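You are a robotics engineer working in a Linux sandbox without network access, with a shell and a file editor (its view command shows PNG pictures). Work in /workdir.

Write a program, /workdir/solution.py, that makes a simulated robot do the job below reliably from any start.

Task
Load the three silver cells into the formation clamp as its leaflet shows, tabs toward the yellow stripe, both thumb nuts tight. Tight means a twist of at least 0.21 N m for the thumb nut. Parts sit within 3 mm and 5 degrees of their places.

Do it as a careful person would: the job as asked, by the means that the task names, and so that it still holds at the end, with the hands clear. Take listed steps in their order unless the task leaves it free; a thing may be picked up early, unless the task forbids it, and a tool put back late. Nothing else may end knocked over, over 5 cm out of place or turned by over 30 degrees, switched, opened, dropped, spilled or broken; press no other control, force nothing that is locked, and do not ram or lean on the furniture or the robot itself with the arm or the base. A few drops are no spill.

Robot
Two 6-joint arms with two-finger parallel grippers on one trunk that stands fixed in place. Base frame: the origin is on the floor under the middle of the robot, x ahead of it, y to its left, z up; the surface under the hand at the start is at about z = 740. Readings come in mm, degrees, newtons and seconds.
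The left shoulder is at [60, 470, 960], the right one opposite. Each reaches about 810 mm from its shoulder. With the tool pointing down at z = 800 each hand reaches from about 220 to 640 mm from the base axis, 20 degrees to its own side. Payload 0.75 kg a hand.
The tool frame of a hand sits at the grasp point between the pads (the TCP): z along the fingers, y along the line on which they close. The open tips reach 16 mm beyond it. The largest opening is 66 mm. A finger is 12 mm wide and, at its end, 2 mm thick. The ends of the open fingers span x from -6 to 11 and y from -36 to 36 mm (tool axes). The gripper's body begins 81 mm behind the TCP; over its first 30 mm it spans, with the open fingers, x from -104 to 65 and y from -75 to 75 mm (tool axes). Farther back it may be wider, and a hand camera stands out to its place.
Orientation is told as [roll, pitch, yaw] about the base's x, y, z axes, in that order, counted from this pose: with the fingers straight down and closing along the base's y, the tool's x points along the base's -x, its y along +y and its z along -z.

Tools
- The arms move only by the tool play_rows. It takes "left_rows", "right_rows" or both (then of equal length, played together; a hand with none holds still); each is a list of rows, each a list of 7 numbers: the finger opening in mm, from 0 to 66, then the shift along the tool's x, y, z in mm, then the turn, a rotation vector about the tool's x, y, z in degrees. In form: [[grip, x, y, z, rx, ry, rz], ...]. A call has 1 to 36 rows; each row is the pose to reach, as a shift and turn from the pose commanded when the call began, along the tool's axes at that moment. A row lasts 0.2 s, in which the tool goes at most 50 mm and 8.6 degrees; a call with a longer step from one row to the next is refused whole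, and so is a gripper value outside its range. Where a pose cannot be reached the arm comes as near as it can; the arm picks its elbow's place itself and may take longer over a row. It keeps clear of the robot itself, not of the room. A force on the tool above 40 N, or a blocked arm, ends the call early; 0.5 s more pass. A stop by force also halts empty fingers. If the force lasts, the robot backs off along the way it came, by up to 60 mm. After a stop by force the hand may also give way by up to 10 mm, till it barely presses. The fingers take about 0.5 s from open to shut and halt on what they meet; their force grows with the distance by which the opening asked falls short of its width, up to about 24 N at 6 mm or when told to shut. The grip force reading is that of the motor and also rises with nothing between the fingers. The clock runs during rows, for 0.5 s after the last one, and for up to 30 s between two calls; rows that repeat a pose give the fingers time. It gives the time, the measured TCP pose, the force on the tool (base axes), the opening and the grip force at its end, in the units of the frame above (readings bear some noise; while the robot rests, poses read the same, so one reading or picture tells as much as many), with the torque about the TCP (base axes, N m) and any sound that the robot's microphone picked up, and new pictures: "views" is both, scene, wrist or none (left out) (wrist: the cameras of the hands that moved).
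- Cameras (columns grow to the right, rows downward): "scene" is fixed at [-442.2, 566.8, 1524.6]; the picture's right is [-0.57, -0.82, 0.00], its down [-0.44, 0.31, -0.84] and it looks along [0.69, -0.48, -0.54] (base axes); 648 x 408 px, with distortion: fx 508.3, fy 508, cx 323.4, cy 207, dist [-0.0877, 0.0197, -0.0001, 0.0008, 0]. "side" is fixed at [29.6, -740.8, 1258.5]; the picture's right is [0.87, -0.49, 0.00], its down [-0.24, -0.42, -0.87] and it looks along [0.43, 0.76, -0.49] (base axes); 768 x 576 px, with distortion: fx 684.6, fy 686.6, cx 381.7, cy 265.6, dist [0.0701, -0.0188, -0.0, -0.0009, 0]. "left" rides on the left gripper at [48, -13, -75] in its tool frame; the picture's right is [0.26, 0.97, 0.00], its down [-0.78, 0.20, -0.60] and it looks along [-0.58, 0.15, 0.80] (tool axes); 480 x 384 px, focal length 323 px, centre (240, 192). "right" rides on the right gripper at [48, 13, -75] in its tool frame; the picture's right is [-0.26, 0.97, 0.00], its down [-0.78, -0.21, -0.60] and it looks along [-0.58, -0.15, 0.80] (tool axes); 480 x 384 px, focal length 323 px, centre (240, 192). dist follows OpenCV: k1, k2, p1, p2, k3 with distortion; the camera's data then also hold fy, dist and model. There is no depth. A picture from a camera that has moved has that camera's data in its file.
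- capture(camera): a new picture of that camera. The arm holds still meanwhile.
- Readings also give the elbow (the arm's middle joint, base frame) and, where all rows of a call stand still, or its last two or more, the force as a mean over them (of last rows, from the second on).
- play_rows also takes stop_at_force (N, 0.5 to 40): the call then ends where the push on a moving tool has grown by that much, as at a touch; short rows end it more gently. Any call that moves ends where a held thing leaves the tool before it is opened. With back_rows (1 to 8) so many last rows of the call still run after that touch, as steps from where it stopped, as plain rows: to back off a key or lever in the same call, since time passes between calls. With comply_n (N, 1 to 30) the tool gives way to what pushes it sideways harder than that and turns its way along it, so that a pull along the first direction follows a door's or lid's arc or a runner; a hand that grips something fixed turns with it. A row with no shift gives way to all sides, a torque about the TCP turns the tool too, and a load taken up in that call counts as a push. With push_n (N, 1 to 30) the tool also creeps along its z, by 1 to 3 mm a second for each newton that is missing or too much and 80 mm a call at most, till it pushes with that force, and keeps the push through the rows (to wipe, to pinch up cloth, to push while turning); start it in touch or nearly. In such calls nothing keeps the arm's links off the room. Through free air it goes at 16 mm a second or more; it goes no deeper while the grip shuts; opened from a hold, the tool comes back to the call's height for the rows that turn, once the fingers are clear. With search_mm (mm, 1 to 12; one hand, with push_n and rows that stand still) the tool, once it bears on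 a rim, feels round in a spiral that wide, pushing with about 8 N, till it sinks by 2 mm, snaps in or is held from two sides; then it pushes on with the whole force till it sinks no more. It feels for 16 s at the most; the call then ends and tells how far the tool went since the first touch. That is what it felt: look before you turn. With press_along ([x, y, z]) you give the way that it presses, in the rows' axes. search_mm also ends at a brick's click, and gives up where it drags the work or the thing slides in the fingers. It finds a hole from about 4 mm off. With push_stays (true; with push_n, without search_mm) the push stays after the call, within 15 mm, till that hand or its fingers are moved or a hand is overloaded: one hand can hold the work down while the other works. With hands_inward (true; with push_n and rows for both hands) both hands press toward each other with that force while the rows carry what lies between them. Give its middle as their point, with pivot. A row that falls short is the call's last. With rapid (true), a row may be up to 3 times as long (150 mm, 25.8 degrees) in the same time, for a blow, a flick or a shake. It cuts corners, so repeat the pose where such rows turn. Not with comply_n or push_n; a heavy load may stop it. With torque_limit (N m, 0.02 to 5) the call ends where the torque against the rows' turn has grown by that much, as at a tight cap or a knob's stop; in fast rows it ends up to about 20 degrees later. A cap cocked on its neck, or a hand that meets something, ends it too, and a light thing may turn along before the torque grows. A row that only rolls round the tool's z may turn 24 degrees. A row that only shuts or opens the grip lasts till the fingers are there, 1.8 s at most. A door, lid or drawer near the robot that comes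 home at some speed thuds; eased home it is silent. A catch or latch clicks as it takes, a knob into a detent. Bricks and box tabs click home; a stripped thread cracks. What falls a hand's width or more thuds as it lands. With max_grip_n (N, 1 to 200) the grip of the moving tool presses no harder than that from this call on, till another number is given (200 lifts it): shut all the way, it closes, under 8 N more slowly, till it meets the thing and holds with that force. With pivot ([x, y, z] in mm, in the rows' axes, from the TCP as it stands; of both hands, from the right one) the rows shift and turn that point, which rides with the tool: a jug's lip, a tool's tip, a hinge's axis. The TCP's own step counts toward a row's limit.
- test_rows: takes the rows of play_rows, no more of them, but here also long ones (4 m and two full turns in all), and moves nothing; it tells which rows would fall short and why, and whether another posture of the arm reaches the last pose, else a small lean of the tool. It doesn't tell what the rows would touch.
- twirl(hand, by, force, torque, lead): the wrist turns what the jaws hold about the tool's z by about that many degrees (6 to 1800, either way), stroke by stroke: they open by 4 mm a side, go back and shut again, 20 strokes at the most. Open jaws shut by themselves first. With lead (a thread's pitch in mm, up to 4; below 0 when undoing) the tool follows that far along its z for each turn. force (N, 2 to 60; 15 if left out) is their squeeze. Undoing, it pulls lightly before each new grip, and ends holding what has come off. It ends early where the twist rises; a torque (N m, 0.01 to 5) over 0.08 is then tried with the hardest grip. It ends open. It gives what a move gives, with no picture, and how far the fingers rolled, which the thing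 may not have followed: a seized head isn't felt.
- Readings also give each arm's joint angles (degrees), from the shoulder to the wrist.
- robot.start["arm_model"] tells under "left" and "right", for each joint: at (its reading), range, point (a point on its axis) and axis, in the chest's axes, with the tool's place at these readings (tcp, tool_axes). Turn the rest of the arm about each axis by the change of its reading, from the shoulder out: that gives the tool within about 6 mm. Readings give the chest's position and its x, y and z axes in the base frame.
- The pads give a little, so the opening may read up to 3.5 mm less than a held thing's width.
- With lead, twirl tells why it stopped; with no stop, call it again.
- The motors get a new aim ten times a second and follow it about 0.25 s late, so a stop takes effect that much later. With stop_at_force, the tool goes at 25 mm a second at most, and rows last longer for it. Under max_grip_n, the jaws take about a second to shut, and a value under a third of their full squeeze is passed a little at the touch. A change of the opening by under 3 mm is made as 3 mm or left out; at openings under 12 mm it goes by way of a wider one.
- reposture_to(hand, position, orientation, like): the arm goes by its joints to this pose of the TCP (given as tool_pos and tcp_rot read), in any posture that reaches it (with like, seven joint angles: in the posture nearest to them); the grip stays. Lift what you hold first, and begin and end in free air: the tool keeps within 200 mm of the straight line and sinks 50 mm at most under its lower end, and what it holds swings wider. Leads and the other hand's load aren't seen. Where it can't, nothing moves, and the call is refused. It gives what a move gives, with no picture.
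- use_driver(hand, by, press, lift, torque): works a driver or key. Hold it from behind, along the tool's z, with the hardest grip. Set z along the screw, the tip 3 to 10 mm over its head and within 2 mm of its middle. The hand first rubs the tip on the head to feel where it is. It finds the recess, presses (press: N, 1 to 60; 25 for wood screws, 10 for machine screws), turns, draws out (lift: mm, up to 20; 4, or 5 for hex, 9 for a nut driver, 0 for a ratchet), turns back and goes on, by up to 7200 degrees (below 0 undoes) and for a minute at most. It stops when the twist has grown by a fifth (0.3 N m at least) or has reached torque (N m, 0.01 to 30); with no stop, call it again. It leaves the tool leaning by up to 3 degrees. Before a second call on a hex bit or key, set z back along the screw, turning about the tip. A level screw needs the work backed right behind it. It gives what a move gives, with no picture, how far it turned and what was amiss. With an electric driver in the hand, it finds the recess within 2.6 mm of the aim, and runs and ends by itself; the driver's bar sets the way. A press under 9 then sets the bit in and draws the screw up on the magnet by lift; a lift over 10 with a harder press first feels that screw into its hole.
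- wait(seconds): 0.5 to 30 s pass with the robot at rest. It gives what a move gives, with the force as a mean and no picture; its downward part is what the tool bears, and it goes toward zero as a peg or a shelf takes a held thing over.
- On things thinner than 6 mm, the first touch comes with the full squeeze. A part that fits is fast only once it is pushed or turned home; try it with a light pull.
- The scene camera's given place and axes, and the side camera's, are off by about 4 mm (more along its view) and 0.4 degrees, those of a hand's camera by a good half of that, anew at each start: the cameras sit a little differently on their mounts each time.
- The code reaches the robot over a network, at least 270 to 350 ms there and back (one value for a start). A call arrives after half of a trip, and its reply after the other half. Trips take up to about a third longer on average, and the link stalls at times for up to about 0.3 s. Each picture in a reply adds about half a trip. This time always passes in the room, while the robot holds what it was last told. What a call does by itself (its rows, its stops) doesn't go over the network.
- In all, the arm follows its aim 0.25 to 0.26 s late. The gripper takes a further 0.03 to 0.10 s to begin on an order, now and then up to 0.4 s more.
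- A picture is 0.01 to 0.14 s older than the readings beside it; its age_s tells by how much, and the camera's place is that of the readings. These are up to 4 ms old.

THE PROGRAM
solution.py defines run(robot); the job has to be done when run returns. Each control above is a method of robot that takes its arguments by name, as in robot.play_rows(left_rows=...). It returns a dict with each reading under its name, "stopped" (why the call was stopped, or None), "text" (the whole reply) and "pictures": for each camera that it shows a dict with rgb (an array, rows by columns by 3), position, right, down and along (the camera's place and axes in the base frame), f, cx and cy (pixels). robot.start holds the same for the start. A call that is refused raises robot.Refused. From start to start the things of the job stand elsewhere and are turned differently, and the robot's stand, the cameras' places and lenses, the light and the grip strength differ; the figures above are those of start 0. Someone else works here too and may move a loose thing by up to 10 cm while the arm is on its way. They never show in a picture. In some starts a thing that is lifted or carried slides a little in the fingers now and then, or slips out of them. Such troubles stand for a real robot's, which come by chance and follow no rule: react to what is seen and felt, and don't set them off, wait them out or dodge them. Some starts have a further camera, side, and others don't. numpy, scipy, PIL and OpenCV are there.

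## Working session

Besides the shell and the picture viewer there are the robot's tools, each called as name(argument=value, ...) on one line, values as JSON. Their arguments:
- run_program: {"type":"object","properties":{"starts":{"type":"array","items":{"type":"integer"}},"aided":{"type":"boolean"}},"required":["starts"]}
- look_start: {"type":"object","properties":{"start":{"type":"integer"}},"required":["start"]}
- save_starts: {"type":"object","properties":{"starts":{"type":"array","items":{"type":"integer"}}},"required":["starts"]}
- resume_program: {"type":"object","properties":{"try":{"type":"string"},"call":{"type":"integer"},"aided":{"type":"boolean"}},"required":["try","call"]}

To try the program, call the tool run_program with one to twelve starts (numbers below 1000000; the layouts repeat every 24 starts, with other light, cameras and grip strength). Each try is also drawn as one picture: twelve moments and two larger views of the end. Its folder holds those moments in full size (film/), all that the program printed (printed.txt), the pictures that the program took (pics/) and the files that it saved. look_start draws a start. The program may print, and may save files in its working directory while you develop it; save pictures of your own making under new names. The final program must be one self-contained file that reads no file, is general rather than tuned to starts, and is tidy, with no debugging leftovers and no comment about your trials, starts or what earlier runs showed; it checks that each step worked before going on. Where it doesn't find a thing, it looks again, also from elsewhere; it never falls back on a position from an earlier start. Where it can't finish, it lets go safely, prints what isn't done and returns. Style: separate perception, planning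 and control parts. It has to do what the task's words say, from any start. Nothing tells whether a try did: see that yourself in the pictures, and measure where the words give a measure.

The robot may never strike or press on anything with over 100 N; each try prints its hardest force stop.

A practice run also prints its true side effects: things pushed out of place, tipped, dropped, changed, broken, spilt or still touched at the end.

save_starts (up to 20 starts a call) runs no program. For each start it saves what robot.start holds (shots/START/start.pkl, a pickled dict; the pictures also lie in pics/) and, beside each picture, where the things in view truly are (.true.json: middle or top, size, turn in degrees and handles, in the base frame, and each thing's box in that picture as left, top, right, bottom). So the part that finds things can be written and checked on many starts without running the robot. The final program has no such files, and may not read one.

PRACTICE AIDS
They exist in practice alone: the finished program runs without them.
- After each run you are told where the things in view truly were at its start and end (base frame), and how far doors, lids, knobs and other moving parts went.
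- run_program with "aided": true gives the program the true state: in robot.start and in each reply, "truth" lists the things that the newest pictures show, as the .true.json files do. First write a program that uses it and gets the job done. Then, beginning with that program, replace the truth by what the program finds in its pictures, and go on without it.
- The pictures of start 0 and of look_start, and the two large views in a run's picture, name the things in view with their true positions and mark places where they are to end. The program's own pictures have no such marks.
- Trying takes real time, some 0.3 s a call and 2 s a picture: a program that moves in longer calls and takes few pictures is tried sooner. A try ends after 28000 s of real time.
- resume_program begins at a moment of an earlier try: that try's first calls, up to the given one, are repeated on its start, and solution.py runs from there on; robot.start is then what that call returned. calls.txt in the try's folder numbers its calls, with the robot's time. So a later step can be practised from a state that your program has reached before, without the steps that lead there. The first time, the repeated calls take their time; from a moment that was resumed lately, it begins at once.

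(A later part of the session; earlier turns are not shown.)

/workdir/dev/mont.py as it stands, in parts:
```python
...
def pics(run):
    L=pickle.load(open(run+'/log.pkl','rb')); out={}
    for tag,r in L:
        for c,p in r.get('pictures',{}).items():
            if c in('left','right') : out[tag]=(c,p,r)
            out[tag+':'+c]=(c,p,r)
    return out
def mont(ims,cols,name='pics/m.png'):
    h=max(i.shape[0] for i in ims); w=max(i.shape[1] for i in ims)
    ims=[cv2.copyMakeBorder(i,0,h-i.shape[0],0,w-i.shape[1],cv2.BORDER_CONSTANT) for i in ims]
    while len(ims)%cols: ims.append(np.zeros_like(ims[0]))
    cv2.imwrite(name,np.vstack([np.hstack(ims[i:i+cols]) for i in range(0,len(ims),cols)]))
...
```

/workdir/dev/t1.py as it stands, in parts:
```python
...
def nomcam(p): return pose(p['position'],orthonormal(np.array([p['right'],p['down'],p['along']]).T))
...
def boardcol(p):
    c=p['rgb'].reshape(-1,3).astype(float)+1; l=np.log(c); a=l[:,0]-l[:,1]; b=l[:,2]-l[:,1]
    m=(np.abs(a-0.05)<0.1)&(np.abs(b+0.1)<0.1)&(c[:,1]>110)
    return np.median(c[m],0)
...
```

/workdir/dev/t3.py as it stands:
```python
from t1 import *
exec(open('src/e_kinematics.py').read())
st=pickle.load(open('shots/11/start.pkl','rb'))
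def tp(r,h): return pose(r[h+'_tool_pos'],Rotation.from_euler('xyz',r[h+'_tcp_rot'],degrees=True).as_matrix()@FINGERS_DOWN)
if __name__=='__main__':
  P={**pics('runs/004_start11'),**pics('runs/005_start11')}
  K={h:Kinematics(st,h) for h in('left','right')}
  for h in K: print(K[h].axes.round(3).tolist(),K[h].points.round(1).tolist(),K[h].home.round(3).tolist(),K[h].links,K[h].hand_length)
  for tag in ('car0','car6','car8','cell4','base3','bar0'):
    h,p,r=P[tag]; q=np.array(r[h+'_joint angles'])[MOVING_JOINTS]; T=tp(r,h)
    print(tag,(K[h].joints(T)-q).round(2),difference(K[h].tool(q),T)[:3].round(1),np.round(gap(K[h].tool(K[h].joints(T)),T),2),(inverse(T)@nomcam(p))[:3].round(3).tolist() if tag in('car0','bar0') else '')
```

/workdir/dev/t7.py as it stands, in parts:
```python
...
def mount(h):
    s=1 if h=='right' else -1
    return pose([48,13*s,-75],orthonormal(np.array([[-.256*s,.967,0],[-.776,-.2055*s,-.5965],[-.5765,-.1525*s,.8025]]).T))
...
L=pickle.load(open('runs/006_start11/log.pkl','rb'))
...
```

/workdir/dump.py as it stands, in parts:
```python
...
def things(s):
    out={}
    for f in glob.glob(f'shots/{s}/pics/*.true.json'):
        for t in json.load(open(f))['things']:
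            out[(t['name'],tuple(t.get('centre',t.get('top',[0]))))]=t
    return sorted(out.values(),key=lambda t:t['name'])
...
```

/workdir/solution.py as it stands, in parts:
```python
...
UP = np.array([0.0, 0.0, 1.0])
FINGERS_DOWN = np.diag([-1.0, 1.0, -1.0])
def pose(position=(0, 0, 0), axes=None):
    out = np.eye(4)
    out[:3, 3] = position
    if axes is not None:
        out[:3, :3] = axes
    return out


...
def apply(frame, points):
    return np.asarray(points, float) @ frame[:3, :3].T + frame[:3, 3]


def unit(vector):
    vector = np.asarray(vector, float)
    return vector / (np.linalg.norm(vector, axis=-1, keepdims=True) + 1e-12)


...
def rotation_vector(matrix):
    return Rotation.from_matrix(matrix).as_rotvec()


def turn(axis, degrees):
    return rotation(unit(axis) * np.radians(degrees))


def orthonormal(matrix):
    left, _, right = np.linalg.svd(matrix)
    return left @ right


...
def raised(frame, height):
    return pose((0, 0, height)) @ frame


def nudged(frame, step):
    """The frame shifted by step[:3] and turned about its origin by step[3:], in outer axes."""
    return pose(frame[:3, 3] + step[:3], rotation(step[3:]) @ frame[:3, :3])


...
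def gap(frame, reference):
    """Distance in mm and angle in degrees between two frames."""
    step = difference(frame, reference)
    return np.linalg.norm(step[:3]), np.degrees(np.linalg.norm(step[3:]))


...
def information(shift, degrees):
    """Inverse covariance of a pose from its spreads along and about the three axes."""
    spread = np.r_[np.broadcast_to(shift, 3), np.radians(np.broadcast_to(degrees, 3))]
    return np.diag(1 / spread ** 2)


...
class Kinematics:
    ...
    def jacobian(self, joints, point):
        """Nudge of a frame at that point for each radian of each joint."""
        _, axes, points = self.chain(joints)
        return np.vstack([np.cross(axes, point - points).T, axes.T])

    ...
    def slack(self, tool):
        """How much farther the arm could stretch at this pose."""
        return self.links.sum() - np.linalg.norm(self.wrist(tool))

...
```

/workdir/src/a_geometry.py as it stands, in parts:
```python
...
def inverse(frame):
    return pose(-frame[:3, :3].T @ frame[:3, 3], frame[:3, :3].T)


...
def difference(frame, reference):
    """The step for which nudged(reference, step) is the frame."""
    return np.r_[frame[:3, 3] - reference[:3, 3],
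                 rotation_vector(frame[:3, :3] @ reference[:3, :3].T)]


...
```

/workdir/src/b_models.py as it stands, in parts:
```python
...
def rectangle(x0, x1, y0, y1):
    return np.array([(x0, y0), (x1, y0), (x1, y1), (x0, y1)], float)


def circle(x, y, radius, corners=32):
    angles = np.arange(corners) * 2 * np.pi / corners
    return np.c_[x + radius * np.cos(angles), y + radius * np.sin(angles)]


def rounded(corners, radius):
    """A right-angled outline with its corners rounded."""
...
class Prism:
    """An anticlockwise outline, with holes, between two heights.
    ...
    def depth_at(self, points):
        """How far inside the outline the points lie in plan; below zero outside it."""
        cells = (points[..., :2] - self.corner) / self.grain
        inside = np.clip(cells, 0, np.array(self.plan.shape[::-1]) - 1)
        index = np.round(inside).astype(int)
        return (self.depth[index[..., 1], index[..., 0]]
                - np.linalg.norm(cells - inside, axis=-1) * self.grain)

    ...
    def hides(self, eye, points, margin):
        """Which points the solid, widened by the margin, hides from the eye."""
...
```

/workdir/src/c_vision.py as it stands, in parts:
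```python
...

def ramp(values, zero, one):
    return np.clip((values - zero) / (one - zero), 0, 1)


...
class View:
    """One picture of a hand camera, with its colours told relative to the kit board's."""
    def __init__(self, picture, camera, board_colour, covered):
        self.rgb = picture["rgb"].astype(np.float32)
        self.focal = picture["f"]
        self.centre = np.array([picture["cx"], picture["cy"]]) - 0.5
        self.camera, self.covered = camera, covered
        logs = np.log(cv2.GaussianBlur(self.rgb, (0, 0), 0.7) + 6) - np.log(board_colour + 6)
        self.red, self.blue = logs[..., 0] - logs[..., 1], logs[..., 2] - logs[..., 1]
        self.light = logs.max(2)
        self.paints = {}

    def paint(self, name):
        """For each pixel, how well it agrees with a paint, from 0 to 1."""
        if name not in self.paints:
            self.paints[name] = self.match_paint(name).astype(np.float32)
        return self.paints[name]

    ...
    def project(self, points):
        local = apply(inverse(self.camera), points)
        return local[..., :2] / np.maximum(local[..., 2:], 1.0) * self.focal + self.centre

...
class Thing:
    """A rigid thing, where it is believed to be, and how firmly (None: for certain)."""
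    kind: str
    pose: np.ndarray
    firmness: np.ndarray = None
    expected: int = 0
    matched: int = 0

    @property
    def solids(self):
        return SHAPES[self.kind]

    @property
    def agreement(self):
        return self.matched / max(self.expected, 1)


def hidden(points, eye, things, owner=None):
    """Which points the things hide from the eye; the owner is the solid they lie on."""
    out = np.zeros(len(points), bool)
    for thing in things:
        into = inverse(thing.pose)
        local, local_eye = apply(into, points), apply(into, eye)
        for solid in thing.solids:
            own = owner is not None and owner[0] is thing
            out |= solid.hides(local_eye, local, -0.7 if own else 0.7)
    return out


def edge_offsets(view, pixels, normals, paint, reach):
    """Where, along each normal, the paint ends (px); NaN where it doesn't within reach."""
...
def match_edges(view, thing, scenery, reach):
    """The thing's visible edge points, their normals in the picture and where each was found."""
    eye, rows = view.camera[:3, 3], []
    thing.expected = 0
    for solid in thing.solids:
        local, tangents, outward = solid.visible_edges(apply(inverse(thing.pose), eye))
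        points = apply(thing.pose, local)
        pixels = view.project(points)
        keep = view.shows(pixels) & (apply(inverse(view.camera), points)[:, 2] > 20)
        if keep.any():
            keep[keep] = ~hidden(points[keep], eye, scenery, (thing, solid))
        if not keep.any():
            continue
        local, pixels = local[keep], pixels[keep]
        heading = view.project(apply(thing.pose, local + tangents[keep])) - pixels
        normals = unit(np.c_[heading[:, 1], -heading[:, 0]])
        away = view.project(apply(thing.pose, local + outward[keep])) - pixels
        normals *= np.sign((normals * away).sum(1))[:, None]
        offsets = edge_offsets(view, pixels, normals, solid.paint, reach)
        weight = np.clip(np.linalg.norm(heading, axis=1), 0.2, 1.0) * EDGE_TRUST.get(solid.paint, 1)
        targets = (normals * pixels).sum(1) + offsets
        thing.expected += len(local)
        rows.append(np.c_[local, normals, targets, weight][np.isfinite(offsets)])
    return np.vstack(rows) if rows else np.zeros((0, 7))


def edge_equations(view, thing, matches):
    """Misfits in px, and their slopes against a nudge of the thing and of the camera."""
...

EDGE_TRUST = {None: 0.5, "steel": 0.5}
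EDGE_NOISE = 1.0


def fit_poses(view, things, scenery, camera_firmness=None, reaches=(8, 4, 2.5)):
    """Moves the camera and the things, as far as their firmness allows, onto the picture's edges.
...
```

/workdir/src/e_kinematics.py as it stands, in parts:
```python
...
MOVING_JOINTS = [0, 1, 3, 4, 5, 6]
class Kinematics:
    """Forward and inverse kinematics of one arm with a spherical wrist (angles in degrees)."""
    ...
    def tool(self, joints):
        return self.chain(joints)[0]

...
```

```bash
cd /workdir; cat > dev/t10.py <<'E'
from t7 import *
K={h:Kinematics(L[0][1],h) for h in('left','right')}
for h in K:
    A=[]
    for tag,r in L:
        if r.get('hand')==h and 'cmd' in r and h in r.get('pictures',{}):
            a=tp(r,h); b=K[h].tool(np.array(r[h+'_joint angles'])[MOVING_JOINTS]); c=nomcam(r['pictures'][h])@inverse(mount(h))
            A.append([difference(x,y)*[1,1,1,57.3,57.3,57.3] for x,y in((a,b),(a,c),(b,c))])
    A=np.array(A); print(h,'tool-jnt',A[:,0].std(0).round(2),'tool-cam',A[:,1].std(0).round(2),'jnt-cam',A[:,2].std(0).round(2))
    print((inverse(a)@nomcam(p))[:3].round(4) if 0 else np.mean([(inverse(tp(r,h))@nomcam(r['pictures'][h]))[:3] for tag,r in L if r.get('hand')==h and 'cmd' in r and h in r.get('pictures',{})],0).round(4).tolist())
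for s in range(5):
    st=pickle.load(open(f'shots/{s}/start.pkl','rb')); print([(inverse(tp(st,h))@nomcam(st['pictures'][h]))[:3,3].round(1).tolist() for h in K],[st['pictures'][h]['f'] for h in K])
# colours
C={}
for s in range(24):
  for h in('left','right'):
    st=pickle.load(open(f'shots/{s}/start.pkl','rb')); p=st['pictures'][h]; v=View(p,np.eye(4),boardcol(p),None)
    for t in json.load(open(f'shots/{s}/pics/000_{h}.true.json'))['things'] if (json:=__import__('json')) else 0:
        if 'box' in t and t['name'] in('thumb nut','die spring','work t-shirt'):
            x0,y0,x1,y1=t['box']; m=cv2.erode((v.paint('yellow')>.9).astype(np.uint8),np.ones((3,3)))[y0:y1,x0:x1]>0
            if m.sum()>30: C.setdefault(t['name'],[]).append([np.median(a[y0:y1,x0:x1][m]) for a in(v.red,v.blue,v.light,v.red/-v.blue)])
for k,a in C.items(): print(k,len(a),np.percentile(a,[0,10,50,90,100],axis=0).T.round(2).tolist())
P={**pics('runs/004_start11'),**pics('runs/005_start11')}
ims=[cv2.resize(P[t][1]['rgb'][y:y+90,x:x+90,::-1].copy(),None,fx=4,fy=4,interpolation=cv2.INTER_CUBIC) for t,x,y in(('spr0',195,170),('nut0',205,170),('nut1',200,150),('spr1',195,150))]
for s,n in((0,0),(5,0),(10,0),(14,0),(17,0),(17,1),(22,0),(8,0)):
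    T=[t for t in json.load(open(f'shots/{s}/pics/000_side.true.json'))['things']+json.load(open(f'shots/{s}/pics/000_right.true.json'))['things'] if t['name']=='thumb nut' and t['tilt']>20]
    for cam in('side','right'):
        T=[t for t in json.load(open(f'shots/{s}/pics/000_{cam}.true.json'))['things'] if t['name']=='thumb nut' and t['tilt']>20 and 'box' in t]
        if len(T)>n:
            x0,y0,x1,y1=T[n]['box']; im=cv2.imread(f'shots/{s}/pics/000_{cam}.png'); ims.append(cv2.resize(cv2.getRectSubPix(im,(60,60),((x0+x1)/2,(y0+y1)/2)),None,fx=6,fy=6,interpolation=cv2.INTER_CUBIC)); break
mont(ims,4)
E
python3 dev/t10.py 2>&1 | grep -v Warn
```

```text
left tool-jnt [0.22 0.25 0.34 0.05 0.06 0.05] tool-cam [0.25 0.32 0.21 0.03 0.03 0.04] jnt-cam [0.33 0.43 0.33 0.05 0.04 0.04]
[[0.2551, -0.7763, -0.5764, 48.0346], [0.9669, 0.2044, 0.1527, -12.9617], [-0.0007, -0.5963, 0.8027, -74.6301]]
right tool-jnt [0.22 0.24 0.31 0.05 0.05 0.05] tool-cam [0.29 0.3  0.21 0.03 0.03 0.03] jnt-cam [0.3  0.39 0.35 0.03 0.04 0.04]
[[-0.2569, -0.7755, -0.5767, 47.5862], [0.9664, -0.2065, -0.1529, 12.9183], [-0.0005, -0.5967, 0.8025, -76.1027]]
[[47.0, -12.7, -74.4], [47.5, 12.0, -76.0]] [322.7, 322.7]
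[[47.5, -13.2, -74.6], [47.9, 12.4, -75.9]] [322.7, 322.7]
[[47.9, -13.1, -74.6], [48.1, 12.5, -75.9]] [322.7, 322.7]
[[46.9, -12.5, -74.6], [47.4, 12.1, -75.7]] [322.7, 322.7]
[[47.6, -13.2, -74.3], [48.0, 12.6, -76.1]] [322.7, 322.7]
die spring 41 [[0.14, 0.16, 0.17, 0.18, 0.19], [-1.11, -1.08, -1.04, -0.98, -0.85], [-0.5, -0.37, -0.13, 0.01, 0.06], [0.15, 0.15, 0.16, 0.17, 0.17]]
thumb nut 38 [[0.21, 0.22, 0.22, 0.24, 0.27], [-1.07, -1.04, -0.97, -0.92, -0.88], [-0.5, -0.39, -0.33, -0.28, -0.23], [0.22, 0.22, 0.23, 0.24, 0.25]]
work t-shirt 8 [[0.14, 0.14, 0.15, 0.16, 0.16], [-0.77, -0.77, -0.76, -0.76, -0.75], [-0.23, -0.14, -0.07, -0.01, 0.01], [0.19, 0.19, 0.2, 0.21, 0.22]]
```

View /workdir/pics/m.png

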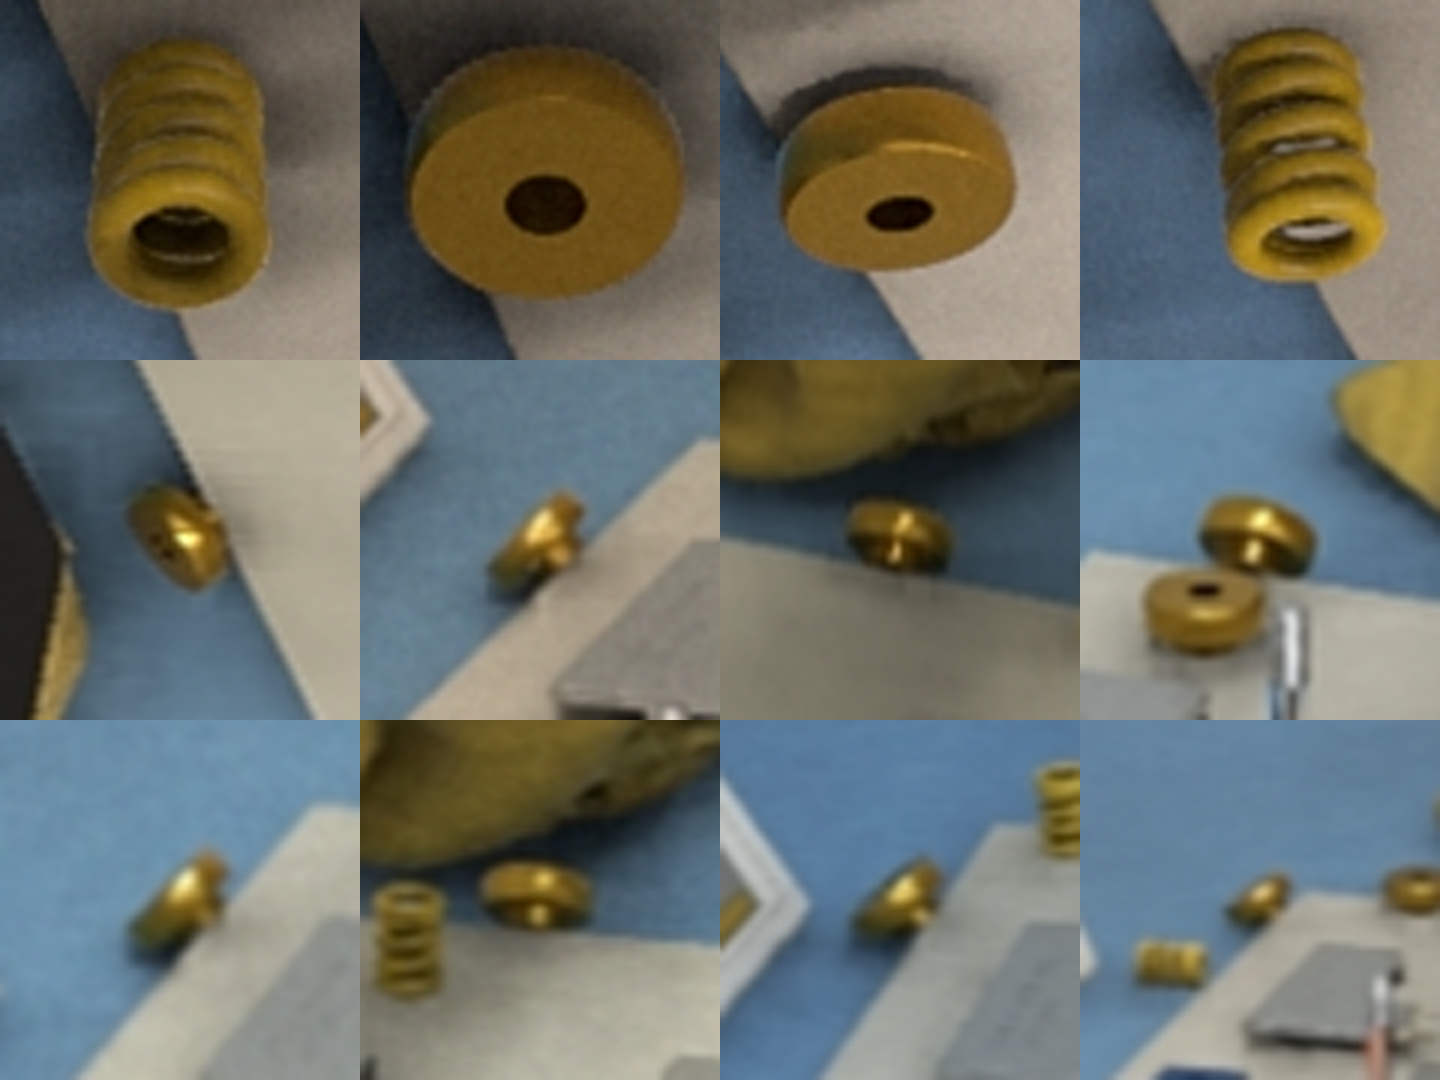

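```bash
cd /workdir; df -h . | tail -1; cat >> src/b_models.py <<'E'
# The clamp's frame has its origin between the posts, level with the top of the kit board.
TABLE_LEVEL = -8.0
BASE_TOP = 14.0
POST_TOP = 104.0
POSTS_Y = (-70.0, 70.0)
WAIST_Y = -12.0

BOARD = Prism(rectangle(-190, 150, -320, 320), TABLE_LEVEL, 0, "board", spacing=6)
BASE = Prism(rectangle(-62, 34, -95, 95), 0, BASE_TOP, "steel", "top")
STRIPE = Prism(rectangle(-61, -52, -90, 90), BASE_TOP, BASE_TOP + 0.01, "yellow", "top")
POSTS = [Prism(circle(0, y, radius), low, high, None, "flanks")
         for y in POSTS_Y for radius, low, high in ((3.5, BASE_TOP, 90), (4, 90, POST_TOP - 1))]
RESTS = [Prism(rectangle(x - 20, x + 20, y - 3, y + 3), 0, 8, None, "none")
         for x in (-120, -12, 96) for y in (-213, -137)]

BORES = [circle(0, y, 4.5) for y in POSTS_Y]
TRAY_OUTLINE = rounded([
    (-16, -86), (16, -86), (16, -57), (26, -57), (26, -27), (16.5, -27), (16.5, 3), (26, 3),
    (26, 57), (16, 57), (16, 86), (-16, 86), (-16, 57), (-50, 57), (-50, 3), (-16.5, 3),
    (-16.5, -27), (-26, -27), (-26, -57), (-16, -57)], 3)
FENCES = [(-13, 13, -53, -50), (-37, 13, 50, 53), (-22, -19, -47, -31), (19, 22, -47, -31),
          (19, 22, 25, 46), (-39, -26, 7, 10), (-47, -44, 28, 35)]
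CELL_OUTLINE = rounded([(-18, -49), (18, -49), (18, 49), (-43, 49), (-43, 11), (-18, 11)], 1.5)

SHAPES = {
    "clamp": [BOARD, BASE, STRIPE] + POSTS + RESTS,
    "carrier": [Prism(TRAY_OUTLINE, 0, 8, "orange", holes=BORES)]
    + [Prism(rectangle(*fence), 8, 11, None, "none") for fence in FENCES],
    "cell": [Prism(CELL_OUTLINE, 1.8, 2.8, "steel", spacing=2)]
    + [Prism(rectangle(-56, -43, y - 3.5, y + 3.5), 1.7, 2.3, None, "none") for y in (20, 41.5)],
    "plate": [Prism(TRAY_OUTLINE, 0, 8, "blue", holes=BORES)],
    "spring": [Prism(circle(0, 0, 8.6), 1, 24, "yellow", "round", spacing=1.2)],
    "bar": [Prism(rectangle(-12, 12, -86, 86), 0, 8, "black", holes=BORES)],
    "nut": [Prism(circle(0, 0, 15), 5, 14, "yellow", "round", spacing=1.2),
            Prism(circle(0, 0, 8), 0, 5, "yellow", "round", spacing=1.5)],
}


@dataclass(frozen=True)
class Kind:
    """How many there are of a part, its height, and the width and force at which it is held."""
    count: int
    height: float
    width: float
    squeeze: float
    round: bool = False


KINDS = {
    "carrier": Kind(3, 8, 33, 200),
    "cell": Kind(3, 4, 36, 12),
    "plate": Kind(1, 8, 33, 200),
    "spring": Kind(2, 25, 17.5, 200, round=True),
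    "bar": Kind(1, 8, 24, 200),
    "nut": Kind(2, 14, 30, 200, round=True),
}

# The hand, in tool axes. Across a finger, y is counted outward from its pad.
FULL_OPENING = 66.0
PINCH = np.array([3.5, 0.0, 16.1])
FINGER_SECTIONS = np.array([  # z, x from, x to, y from, y to
    (-81, -20.0, 20.0, 4.0, 29.0), (-58, -27.4, 27.0, 7.1, 29.0), (-46, -23.2, 27.0, 6.0, 25.0),
    (-36, -19.7, 18.3, 5.0, 25.5), (-20, -14.1, 15.6, 3.4, 18.3), (16.1, -1.4, 8.4, 0.0, 2.3)])
FINGER_EDGES = np.array([[(-19.4, 4.9, -35), (-1.4, 0, 16.1)], [(-1.4, 0, 16.1), (8.4, 0, 16.1)],
                         [(8.4, 2.3, 16.1), (11.6, 9.3, 0)]])
HAND_BOXES = np.array([  # lower and upper corners
    [(-22, -75, -110), (22, 75, -80)], [(20, -25, -97), (65, 25, -72)],
    [(-104, -24, -140), (-54, 24, -92)], [(-60, -24, -140), (0, 24, -110)],
    [(-30, -35, -230), (30, 35, -105)]], float)


def surface_points(solids, spacing=4.0):
    """Points spread over the solids' faces."""
    out = []
    for solid in solids:
        low, high = solid.outline.min(0), solid.outline.max(0)
        grid = np.mgrid[low[0]:high[0]:spacing, low[1]:high[1]:spacing].reshape(2, -1).T
        grid = np.vstack([grid[solid.depth_at(grid) > 1], solid.outline.mean(0)])
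        out += [np.c_[grid, np.full(len(grid), z)] for z in (solid.low, solid.high)]
        for z in np.linspace(solid.low, solid.high, 2 + int((solid.high - solid.low) / spacing)):
            out.append(np.c_[solid.rim, np.full(len(solid.rim), z)])
    return np.vstack(out)


def finger_corners(opening, side):
    """The four corners of each section of one finger."""
    return np.array([[(x, side * (opening / 2 + y), z) for x in (x0, x1) for y in (y0, y1)]
                     for z, x0, x1, y0, y1 in FINGER_SECTIONS])


E
python3 - <<'E'
s=open('/workdir/src/c_vision.py').read()
i=s.index('EDGE_TRUST = ')
s=s[:i]+'''def fit_poses(views, things, scenery, camera_firmness=None, reaches=(8, 4, 2.5)):
    """Moves the things, as far as their firmness allows, onto the edges in the views.

    With a camera_firmness, the camera of the only view moves too. Returns the covariance of
    the camera's pose followed by those of the things.
    """
    def frames():
        return [views[0].camera] + [thing.pose for thing in things]

    priors = frames()
    firmness = [camera_firmness] + [thing.firmness for thing in things]
    for reach in reaches:
        for thing in things:
            thing.expected = 0
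        matches = [(view, n, match_edges(view, thing, scenery, reach))
                   for view in views for n, thing in enumerate(things, 1)]
        for tolerance in (reach, 0.6 * reach, 0.4 * reach):
            normal, gradient = np.zeros((6 * len(priors),) * 2), np.zeros(6 * len(priors))
            for n, (frame, firm) in enumerate(zip(frames(), firmness)):
                block = slice(6 * n, 6 * n + 6)
                normal[block, block] = information(1e-4, 1e-4) if firm is None else firm
                gradient[block] = normal[block, block] @ difference(frame, priors[n])
            for thing in things:
                thing.matched = 0
            for view, n, match in matches:
                misfit, by_thing, by_camera = edge_equations(view, things[n - 1], match)
                weight = match[:, 6] / (1 + (misfit / tolerance) ** 2) ** 2
                slopes, index = np.c_[by_camera, by_thing], np.r_[0:6, 6 * n:6 * n + 6]
                normal[np.ix_(index, index)] += slopes.T @ (slopes * weight[:, None])
                gradient[index] += slopes.T @ (misfit * weight)
                things[n - 1].matched += int((np.abs(misfit) < view.leeway).sum())
            step = -np.linalg.solve(normal, gradient).reshape(-1, 6)
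            if camera_firmness is not None:
                views[0].camera = nudged(views[0].camera, step[0])
            for thing, move in zip(things, step[1:]):
                if thing.firmness is not None:
                    thing.pose = nudged(thing.pose, move)
    covariance = np.linalg.inv(normal)
    return [covariance[n:n + 6, n:n + 6] for n in range(0, len(normal), 6)]


def board_colour(picture):
    """The kit board's colour in a picture that shows much of it."""
    rgb = cv2.blur(picture["rgb"], (5, 5)).reshape(-1, 3).astype(float)
    logs = np.log(rgb + 6)
    tint = np.c_[logs[:, 0] - logs[:, 1], logs[:, 2] - logs[:, 1]]
    chosen = (np.abs(tint - (0.05, -0.1)).max(1) < 0.2) & (rgb[:, 1] > 70)
    for radius in (0.08, 0.05, 0.03, 0.03):
        if not chosen.any():
            return None
        middle = np.median(tint[chosen], 0)
        chosen = (np.linalg.norm(tint - middle, axis=1) < radius) & (rgb[:, 1] > 70)
    return np.median(rgb[chosen], 0) if chosen.mean() > 0.02 else None


def finger_cover(picture, mount, opening, margin=4):
    """The pixels that the fingers take up."""
    cover = np.zeros(picture["rgb"].shape[:2], np.uint8)
    for side in (-1, 1):
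        local = apply(inverse(mount), finger_corners(opening, side)[1:])
        pixels = local[..., :2] / np.maximum(local[..., 2:], 2) * picture["f"]
        pixels += (picture["cx"], picture["cy"])
        for pair in zip(pixels, pixels[1:]):
            cv2.fillConvexPoly(cover, cv2.convexHull(np.vstack(pair).astype(np.int32)), 1)
    return cv2.dilate(cover, np.ones((2 * margin + 1,) * 2, np.uint8)) > 0


def mount_from_fingers(shots, mount, colour):
    """The camera's place on the hand, from the fingers' outlines in (picture, opening) pairs."""
    views = [View(picture, mount, colour, np.zeros(picture["rgb"].shape[:2], bool))
             for picture, _ in shots]
    shift = np.zeros(3)
    for reach in (20, 14, 8, 4, 2.5):
        slopes, misfits = [], []
        for view, (_, opening), side in ((v, s, side) for v, s in zip(views, shots) for side in (-1, 1)):
            view.camera = pose(shift) @ mount
            inside = view.project(np.array([0, side * (opening / 2 + 4), -5]))
            for start, end in (FINGER_EDGES + (0, opening / 2, 0)) * (1, side, 1):
                points = start + np.linspace(0.12, 0.88, 14)[:, None] * (end - start)
                pixels = view.project(points)
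                normal = unit((pixels[-1] - pixels[0])[::-1] * (1, -1))
                normals = np.tile(normal * np.sign(normal @ (pixels[0] - inside)), (14, 1))
                offsets = edge_offsets(view, pixels, normals, "black", reach)
                rows = np.c_[points, normals, (normals * pixels).sum(1) + offsets]
                misfit, _, by_camera = edge_equations(view, Thing("", np.eye(4)),
                                                      rows[np.isfinite(offsets)])
                slopes.append(by_camera[:, :3])
                misfits.append(misfit)
        slopes, misfits, step = np.vstack(slopes), np.hstack(misfits), np.zeros(3)
        for tolerance in (reach, 0.5 * reach, 0.3 * reach):
            weighted = slopes.T / (1 + ((misfits + slopes @ step) / tolerance) ** 2) ** 2
            step = -np.linalg.solve(weighted @ slopes + np.eye(3), weighted @ misfits + shift)
        shift += step
    return pose(shift) @ mount


'''
s=s.replace("    thing.expected = 0\n    for solid in thing.solids:\n","    for solid in thing.solids:\n        if solid.edges == \"none\":\n            continue\n")
s=s.replace('''def ramp(values''','''EDGE_TRUST = {None: 0.5, "steel": 0.5}


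def ramp(values''')
s=s.replace("        self.camera, self.covered = camera, covered\n","        self.camera, self.covered, self.leeway = camera, covered, 1.3\n")
s=s.replace('''    firmness: np.ndarray = None
    expected: int = 0''','''    firmness: np.ndarray = None
    placed: bool = False
    expected: int = 0''')
s=s.replace('''        local, local_eye = apply(into, points), apply(into, eye)
        for solid in thing.solids:
            own = owner is not None and owner[0] is thing
            out |= solid.hides(local_eye, local, -0.7 if own else 0.7)''','''        local, local_eye = apply(into, points), apply(into, eye)
        for solid in thing.solids:
            out |= solid.hides(local_eye, local, -0.7 if thing is owner else 0.7)''')
s=s.replace("the owner is the solid they lie on","the owner is the thing they lie on").replace("scenery, (thing, solid))","scenery, thing)")
open('/workdir/src/c_vision.py','w').write(s)
E
cat > src/d_calibration.py <<'E'
# ======================================================================
# Perception: where a hand truly is
# ======================================================================


def tool_reading(reply, side):
    spin = Rotation.from_euler("xyz", reply[side + "_tcp_rot"], degrees=True).as_matrix()
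    return pose(reply[side + "_tool_pos"], spin @ FINGERS_DOWN)


def camera_reading(picture):
    axes = np.array([picture["right"], picture["down"], picture["along"]], float).T
    return pose(picture["position"], orthonormal(axes))


class Calibration:
    """Kalman filter for the difference between an arm's readings and what its camera sees.

    The state holds six joint offsets, then nudges of the arm's stand, of the hand on the
    wrist, and a remainder that fades as the hand travels.
    """
    REMAINDER = np.r_[[0.6] * 3, np.radians([0.12] * 3)]
    FADING_LENGTH = 120.0

    def __init__(self, kinematics, mount):
        self.kinematics, self.mount = kinematics, mount
        self.state = np.zeros(24)
        self.covariance = np.diag(np.r_[
            np.radians([0.7, 0.7, 0.9, 2.5, 2, 3]), [7] * 3, np.radians([0.7] * 3),
            [1] * 3, np.radians([0.7] * 3), self.REMAINDER] ** 2)
        self.last = None

    def travel(self, reading):
        """Lets the remainder fade over the way since the last reading."""
        if self.last is not None:
            shift, degrees = gap(reading, self.last)
            keep = np.r_[np.ones(18), np.full(6, np.exp(-(shift + 2 * degrees) / self.FADING_LENGTH))]
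            self.state *= keep
            self.covariance *= np.outer(keep, keep)
            self.covariance[18:, 18:] += np.diag((1 - keep[18:] ** 2) * self.REMAINDER ** 2)
        self.last = reading

    def true_tool(self, reading, state=None):
        offsets, stand, hand, remainder = (self.state if state is None else state).reshape(4, 6)
        arm = self.kinematics
        joints = arm.joints(reading)
        tool = arm.tool(joints + np.degrees(offsets)) @ inverse(arm.tool(joints)) @ reading
        tool = nudged(pose(arm.shoulder), stand) @ pose(-arm.shoulder) @ tool
        return nudged(tool @ nudged(np.eye(4), hand), remainder)

    def reading_for(self, tool):
        """What the arm reads when its tool is truly at that pose."""
        reading = tool
        for _ in range(4):
            reading = reading @ inverse(self.true_tool(reading)) @ tool
        return reading

    def predict_camera(self, reading):
        """The camera's pose, that pose's covariance, and its slopes against the state."""
        camera = self.true_tool(reading) @ self.mount
        slopes = np.array([difference(self.true_tool(reading, self.state + step) @ self.mount, camera)
                           for step in 1e-5 * np.eye(24)]).T / 1e-5
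        spread = slopes @ self.covariance @ slopes.T + np.linalg.inv(information(0.2, 0.04))
        return camera, spread, slopes

    def correct(self, prediction, camera, covariance):
        """Takes in the camera pose that a picture gave when fitted from that prediction."""
        expected, spread, slopes = prediction
        gain = self.covariance @ slopes.T @ np.linalg.inv(spread)
        self.state += gain @ difference(camera, expected)
        self.covariance -= gain @ (spread - covariance) @ gain.T
        self.covariance = (self.covariance + self.covariance.T) / 2


E
cat > src/h_arm.py <<'E'
# ======================================================================
# Control: moving one arm
# ======================================================================


class Setback(Exception):
    """A step did not work, but may on another attempt."""


class Arm:
    """Moves one hand to true poses, allowing for the friction of its joints."""

    # Degrees by which each joint trails its command, and by which a small step of it scatters.
    TRAIL = np.array([0.28, 0.8, 0.5, 0.22, 0.35, 0.22])
    SCATTER = np.array([0.06, 0.15, 0.2, 0.1, 0.2, 0.15])

    def __init__(self, robot, side):
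        self.robot, self.side = robot, side
        self.sign = 1 if side == "left" else -1
        self.kinematics = Kinematics(robot.start, side)
        self.reply = robot.start
        self.reading = tool_reading(robot.start, side)
        mount = inverse(self.reading) @ camera_reading(robot.start["pictures"][side])
        self.calibration = Calibration(self.kinematics, mount)
        self.lead = np.zeros(6)
        self.grip, self.squeeze = FULL_OPENING, 200
        self.held = self.hold = None

    @property
    def tool(self):
        return self.calibration.true_tool(self.reading)

    @property
    def opening(self):
        return self.reply[self.side + "_gripper_width"]

    @property
    def joints(self):
        return self.kinematics.joints(self.reading)

    def joints_for(self, tool):
        return self.kinematics.joints(self.calibration.reading_for(tool))

    def read(self, reply):
        self.reply, self.reading = reply, tool_reading(reply, self.side)
        self.calibration.travel(self.reading)
        if self.held is not None:
            self.held.pose = self.tool @ self.hold
        return reply

    def picture(self):
        return self.robot.capture(camera=self.side)["pictures"][self.side]

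    def play(self, commands, pressing=False, **options):
        """Commands a series of joint angles, one a row, in a single call.

        self.lead keeps how far each joint's command lies beyond its reading. Unless the hand
        is pressing on something, that can be no more than the joint's friction explains.
        """
        before = self.joints
        origin = inverse(self.kinematics.tool(before + self.lead))
        steps = [origin @ self.kinematics.tool(command) for command in commands]
        rows = [[float(self.grip), *step[:3, 3].tolist(),
                 *np.degrees(rotation_vector(step[:3, :3])).tolist()] for step in steps]
        try:
            reply = self.read(self.robot.play_rows(**{self.side + "_rows": rows}, **options))
        except self.robot.Refused as refusal:
            raise Setback(f"a move was refused: {refusal}") from refusal
        self.lead = commands[-1] - self.joints
        if reply["stopped"] or "out of reach" in reply["text"]:
            self.lead = np.zeros(6)
        elif not pressing:
            moved = self.joints - before
            self.lead = np.clip(self.lead, -self.TRAIL, self.TRAIL)
            drawn = (np.abs(moved) > 1.5) & (np.abs(moved) < 8)
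            self.lead[drawn] = (self.lead + np.sign(moved) * self.TRAIL)[drawn] / 2
        return reply

    def follow(self, route, speed=30.0, **options):
        """Goes through a list of joint angles at up to that many mm a row, easing in and out."""
        route = np.array([self.joints] + list(route))
        tools = [self.kinematics.tool(joints) for joints in route]
        legs = [gap(a, b) for a, b in zip(tools, tools[1:])]
        marks = np.r_[0, np.cumsum([max(mm / speed, degrees / 6.0, 1e-6) for mm, degrees in legs])]
        rows = int(np.ceil(marks[-1])) + 2
        pace = np.minimum(1, np.minimum(np.arange(1, rows + 1), np.arange(rows, 0, -1)) / 2.0)
        stations = np.r_[0, np.cumsum(pace)] * marks[-1] / pace.sum()
        path = np.array([np.interp(stations, marks, column) for column in route.T]).T
        lead, commands = self.lead, []
        for before, here in zip(path, path[1:]):
            lead = np.clip(lead + 4 * (here - before), -self.TRAIL, self.TRAIL)
            commands.append(here + lead)
        for first in range(0, len(commands), 26):
            reply = self.play(commands[first:first + 26], pressing=first + 26 < len(commands), **options)
            if reply["stopped"] or "out of reach" in reply["text"]:
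                raise Setback(f"the {self.side} arm was stopped: {reply['stopped'] or 'out of reach'}")

    def glide(self, tool, speed=12.0, **options):
        """Moves the tool straight to a nearby pose."""
        here = self.tool
        step, pieces = difference(tool, here), 1 + int(gap(tool, here)[0] / 15)
        self.follow([self.joints_for(nudged(here, step * (n + 1) / pieces)) for n in range(pieces)],
                    speed, **options)

    def error(self, frame, target, tolerance):
        """How far a frame that rides with the tool is from its target, in tolerances."""
        return np.linalg.norm(difference(target, self.tool @ frame) / tolerance)

    def trim(self, frame, target, tolerance, **options):
        """One small correction, by those joints whose move helps more than it scatters."""
        here, joints = self.tool @ frame, self.joints
        slopes = np.radians(self.kinematics.jacobian(joints, here[:3, 3])) / tolerance[:, None]
        wanted = difference(target, here) / tolerance
        risk = (np.linalg.norm(slopes, axis=0) * self.SCATTER) ** 2
        best, best_cost = np.zeros(6), np.inf
        for chosen in itertools.product((False, True), repeat=6):
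            used = slopes * chosen
            step = np.linalg.solve(used.T @ used + 0.02 * np.eye(6), used.T @ wanted)
            reversal = 1 + np.abs(np.sign(step) * self.TRAIL - self.lead) / self.TRAIL
            cost = (np.sum((wanted - used @ step) ** 2) + 0.02 * step @ step
                    + 0.35 * (risk * reversal) @ chosen)
            if any(chosen) and cost < best_cost:
                best, best_cost = step, cost
        lead = np.where(np.abs(best) > 1e-6, np.sign(best) * self.TRAIL, self.lead)
        command = joints + best + lead
        start = joints + self.lead
        rows = 2 + int(np.abs(best).max() / 1.5)
        return self.play([start + (command - start) * (n + 1) / rows for n in range(rows)], **options)

    def settle(self, frame, target, tolerance, attempts=14):
        """Corrects until a frame that rides with the tool is at its target; tells if it got there."""
        for _ in range(attempts):
            if self.error(frame, target, tolerance) <= 1:
                return True
            self.trim(frame, target, tolerance)
        return self.error(frame, target, tolerance) <= 1

    def set_grip(self, opening, squeeze=200, rows=3, pressing=False):
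        self.grip = float(np.clip(opening, 0, FULL_OPENING))
        options = {} if squeeze == self.squeeze else {"max_grip_n": squeeze}
        self.squeeze = squeeze
        self.play([self.joints + self.lead] * rows, pressing, **options)


def tolerances(across, height, tilt, yaw):
    return np.r_[across, across, height, np.radians([tilt, tilt, yaw])]


E
cat > dev/devlog.py <<'E'
import pickle as _pickle, time as _time
class _Logged:
    def __init__(s,r): s._r=r; s.start=r.start; s.Refused=r.Refused; s.log=[('start',{},s._strip(r.start))]
    def _strip(s,d):
        d=dict(d); d['pictures']={c:{k:v for k,v in p.items() if k!='rgb'} for c,p in d.get('pictures',{}).items()}; return d
    def __getattr__(s,n):
        def call(**kw):
            try: res=getattr(s._r,n)(**kw)
            except s.Refused as e: s.log.append((n,kw,{'refused':str(e)})); raise
            s.log.append((n,kw,s._strip(res))); return res
        return call
_run=run
def run(robot):
    r=_Logged(robot); globals()['ROBOT']=r
    try: _run(r)
    finally: _pickle.dump(r.log,open('calls.pkl','wb')); print('cpu %.0f'%_time.process_time())
E
cat > dev/exp2.py <<'E'
def tool_axes(yaw,lean_dir=0,lean=0):
    return turn([np.sin(np.radians(lean_dir)),-np.cos(np.radians(lean_dir)),0],lean)@turn(UP,yaw)@FINGERS_DOWN
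def run(robot):
    rng=np.random.default_rng(0); L=Arm(robot,'left'); a=Arm(robot,'right')
    L.follow([L.joints_for(pose([300,380,1000],tool_axes(0)))])
    out=open('exp.txt','w')
    for p,R in(([485,-42,880],tool_axes(90,90,9)),([485,-42,880],tool_axes(-90,90,14)),([380,-200,880],tool_axes(90,90,0))):
      for i in range(6):
        T=pose(np.array(p)+rng.normal(0,2,3),R); a.follow([a.joints_for(raised(pose(rng.normal(0,10,3)*[1,1,0]-[20,20,0])@T,30))]); a.glide(raised(T,12)); a.glide(T)
        F=pose(PINCH); tol=tolerances(.5,1.5,1.5,.4); s='slack %.0f: '%a.kinematics.slack(T)
        for k in range(14):
            d=difference(a.tool@F,T@F); s+='(%.1f %.1f %.1f %.1f) '%(*d[:3],np.degrees(d[5]))
            if a.error(F,T@F,tol)<=1: break
            a.trim(F,T@F,tol)
        s+='\n   down: '
        for k in range(1,5):
            a.trim(F,raised(T@F,-2.5*k),tolerances(.4,.7,1.5,.4)); d=difference(a.tool@F,raised(T@F,-2.5*k)); s+='(%.1f %.1f %.1f %.1f) '%(*d[:3],np.degrees(d[5]))
        print(s,file=out)
E
cat src/a_*.py src/b_*.py src/c_*.py src/d_*.py src/e_*.py src/h_*.py dev/exp2.py dev/devlog.py > solution.py
```

```text
/dev/vda        252G  1.6G   80G   2% /
```

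run_program(starts=[11])

```text
start 11: the program ran to its end; ended at 449 s after 324 calls; force stops 0; side effects: none; picture: runs/008_start11/film.png
truly, at the start (base frame, mm): cell carrier middle [357.0, 185.0, 754.0], turned -90.0 degrees; bare pouch cell middle [346.0, -205.0, 758.0], turned -90.0 degrees; cell carrier middle [465.0, 185.0, 754.0], turned -90.0 degrees; bare pouch cell middle [454.0, -205.0, 758.0], turned -90.0 degrees; cell carrier middle [573.0, 185.0, 754.0], turned -90.0 degrees; bare pouch cell middle [562.0, -205.0, 758.0], turned -90.0 degrees; pressure plate middle [585.0, -30.0, 752.0], turned -90.0 degrees; die spring middle [335.0, -339.0, 760.0], turned -123.0 degrees; die spring middle [398.0, -117.0, 760.0], turned 74.0 degrees; bridge bar middle [340.0, -30.0, 752.0], turned -90.0 degrees; thumb nut middle [469.0, -335.0, 755.0], turned 178.0 degrees; thumb nut middle [594.0, -342.0, 755.0], turned -25.0 degrees; clamp base middle [471.0, -30.0, 800.0], turned -90.0 degrees; clamp kit board middle [465.0, -30.0, 748.0], turned -90.0 degrees; work t-shirt middle [484.0, -494.0, 786.0], its own corners (two of the hem, then the upper outer ends) [[442.0, -591.0, 742.0], [460.0, -560.0, 741.0], [523.0, -591.0, 770.0], [510.0, -589.0, 744.0]], the middle of its top edge [506.0, -435.0, 819.0], 12% lying open
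truly, at the end (base frame, mm): cell carrier middle [357.0, 185.0, 754.0], turned -90.0 degrees; bare pouch cell middle [346.0, -205.0, 758.0], turned -90.0 degrees; cell carrier middle [465.0, 185.0, 754.0], turned -90.0 degrees; bare pouch cell middle [454.0, -205.0, 758.0], turned -90.0 degrees; cell carrier middle [573.0, 185.0, 754.0], turned -90.0 degrees; bare pouch cell middle [562.0, -205.0, 758.0], turned -90.0 degrees; pressure plate middle [585.0, -30.0, 752.0], turned -90.0 degrees; die spring middle [335.0, -339.0, 760.0], turned -123.0 degrees; die spring middle [398.0, -117.0, 760.0], turned 74.0 degrees; bridge bar middle [340.0, -30.0, 752.0], turned -90.0 degrees; thumb nut middle [469.0, -335.0, 755.0], turned 178.0 degrees; thumb nut middle [594.0, -342.0, 755.0], turned -25.0 degrees; clamp base middle [471.0, -30.0, 800.0], turned -90.0 degrees; clamp kit board middle [465.0, -30.0, 748.0], turned -90.0 degrees; work t-shirt middle [484.0, -494.0, 786.0], its own corners (two of the hem, then the upper outer ends) [[442.0, -591.0, 742.0], [460.0, -560.0, 741.0], [523.0, -591.0, 770.0], [510.0, -589.0, 744.0]], the middle of its top edge [506.0, -435.0, 819.0], 12% lying open; knurled nut middle [592.0, 450.0, 795.0], turned -90.0 degrees
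cpu 2
```

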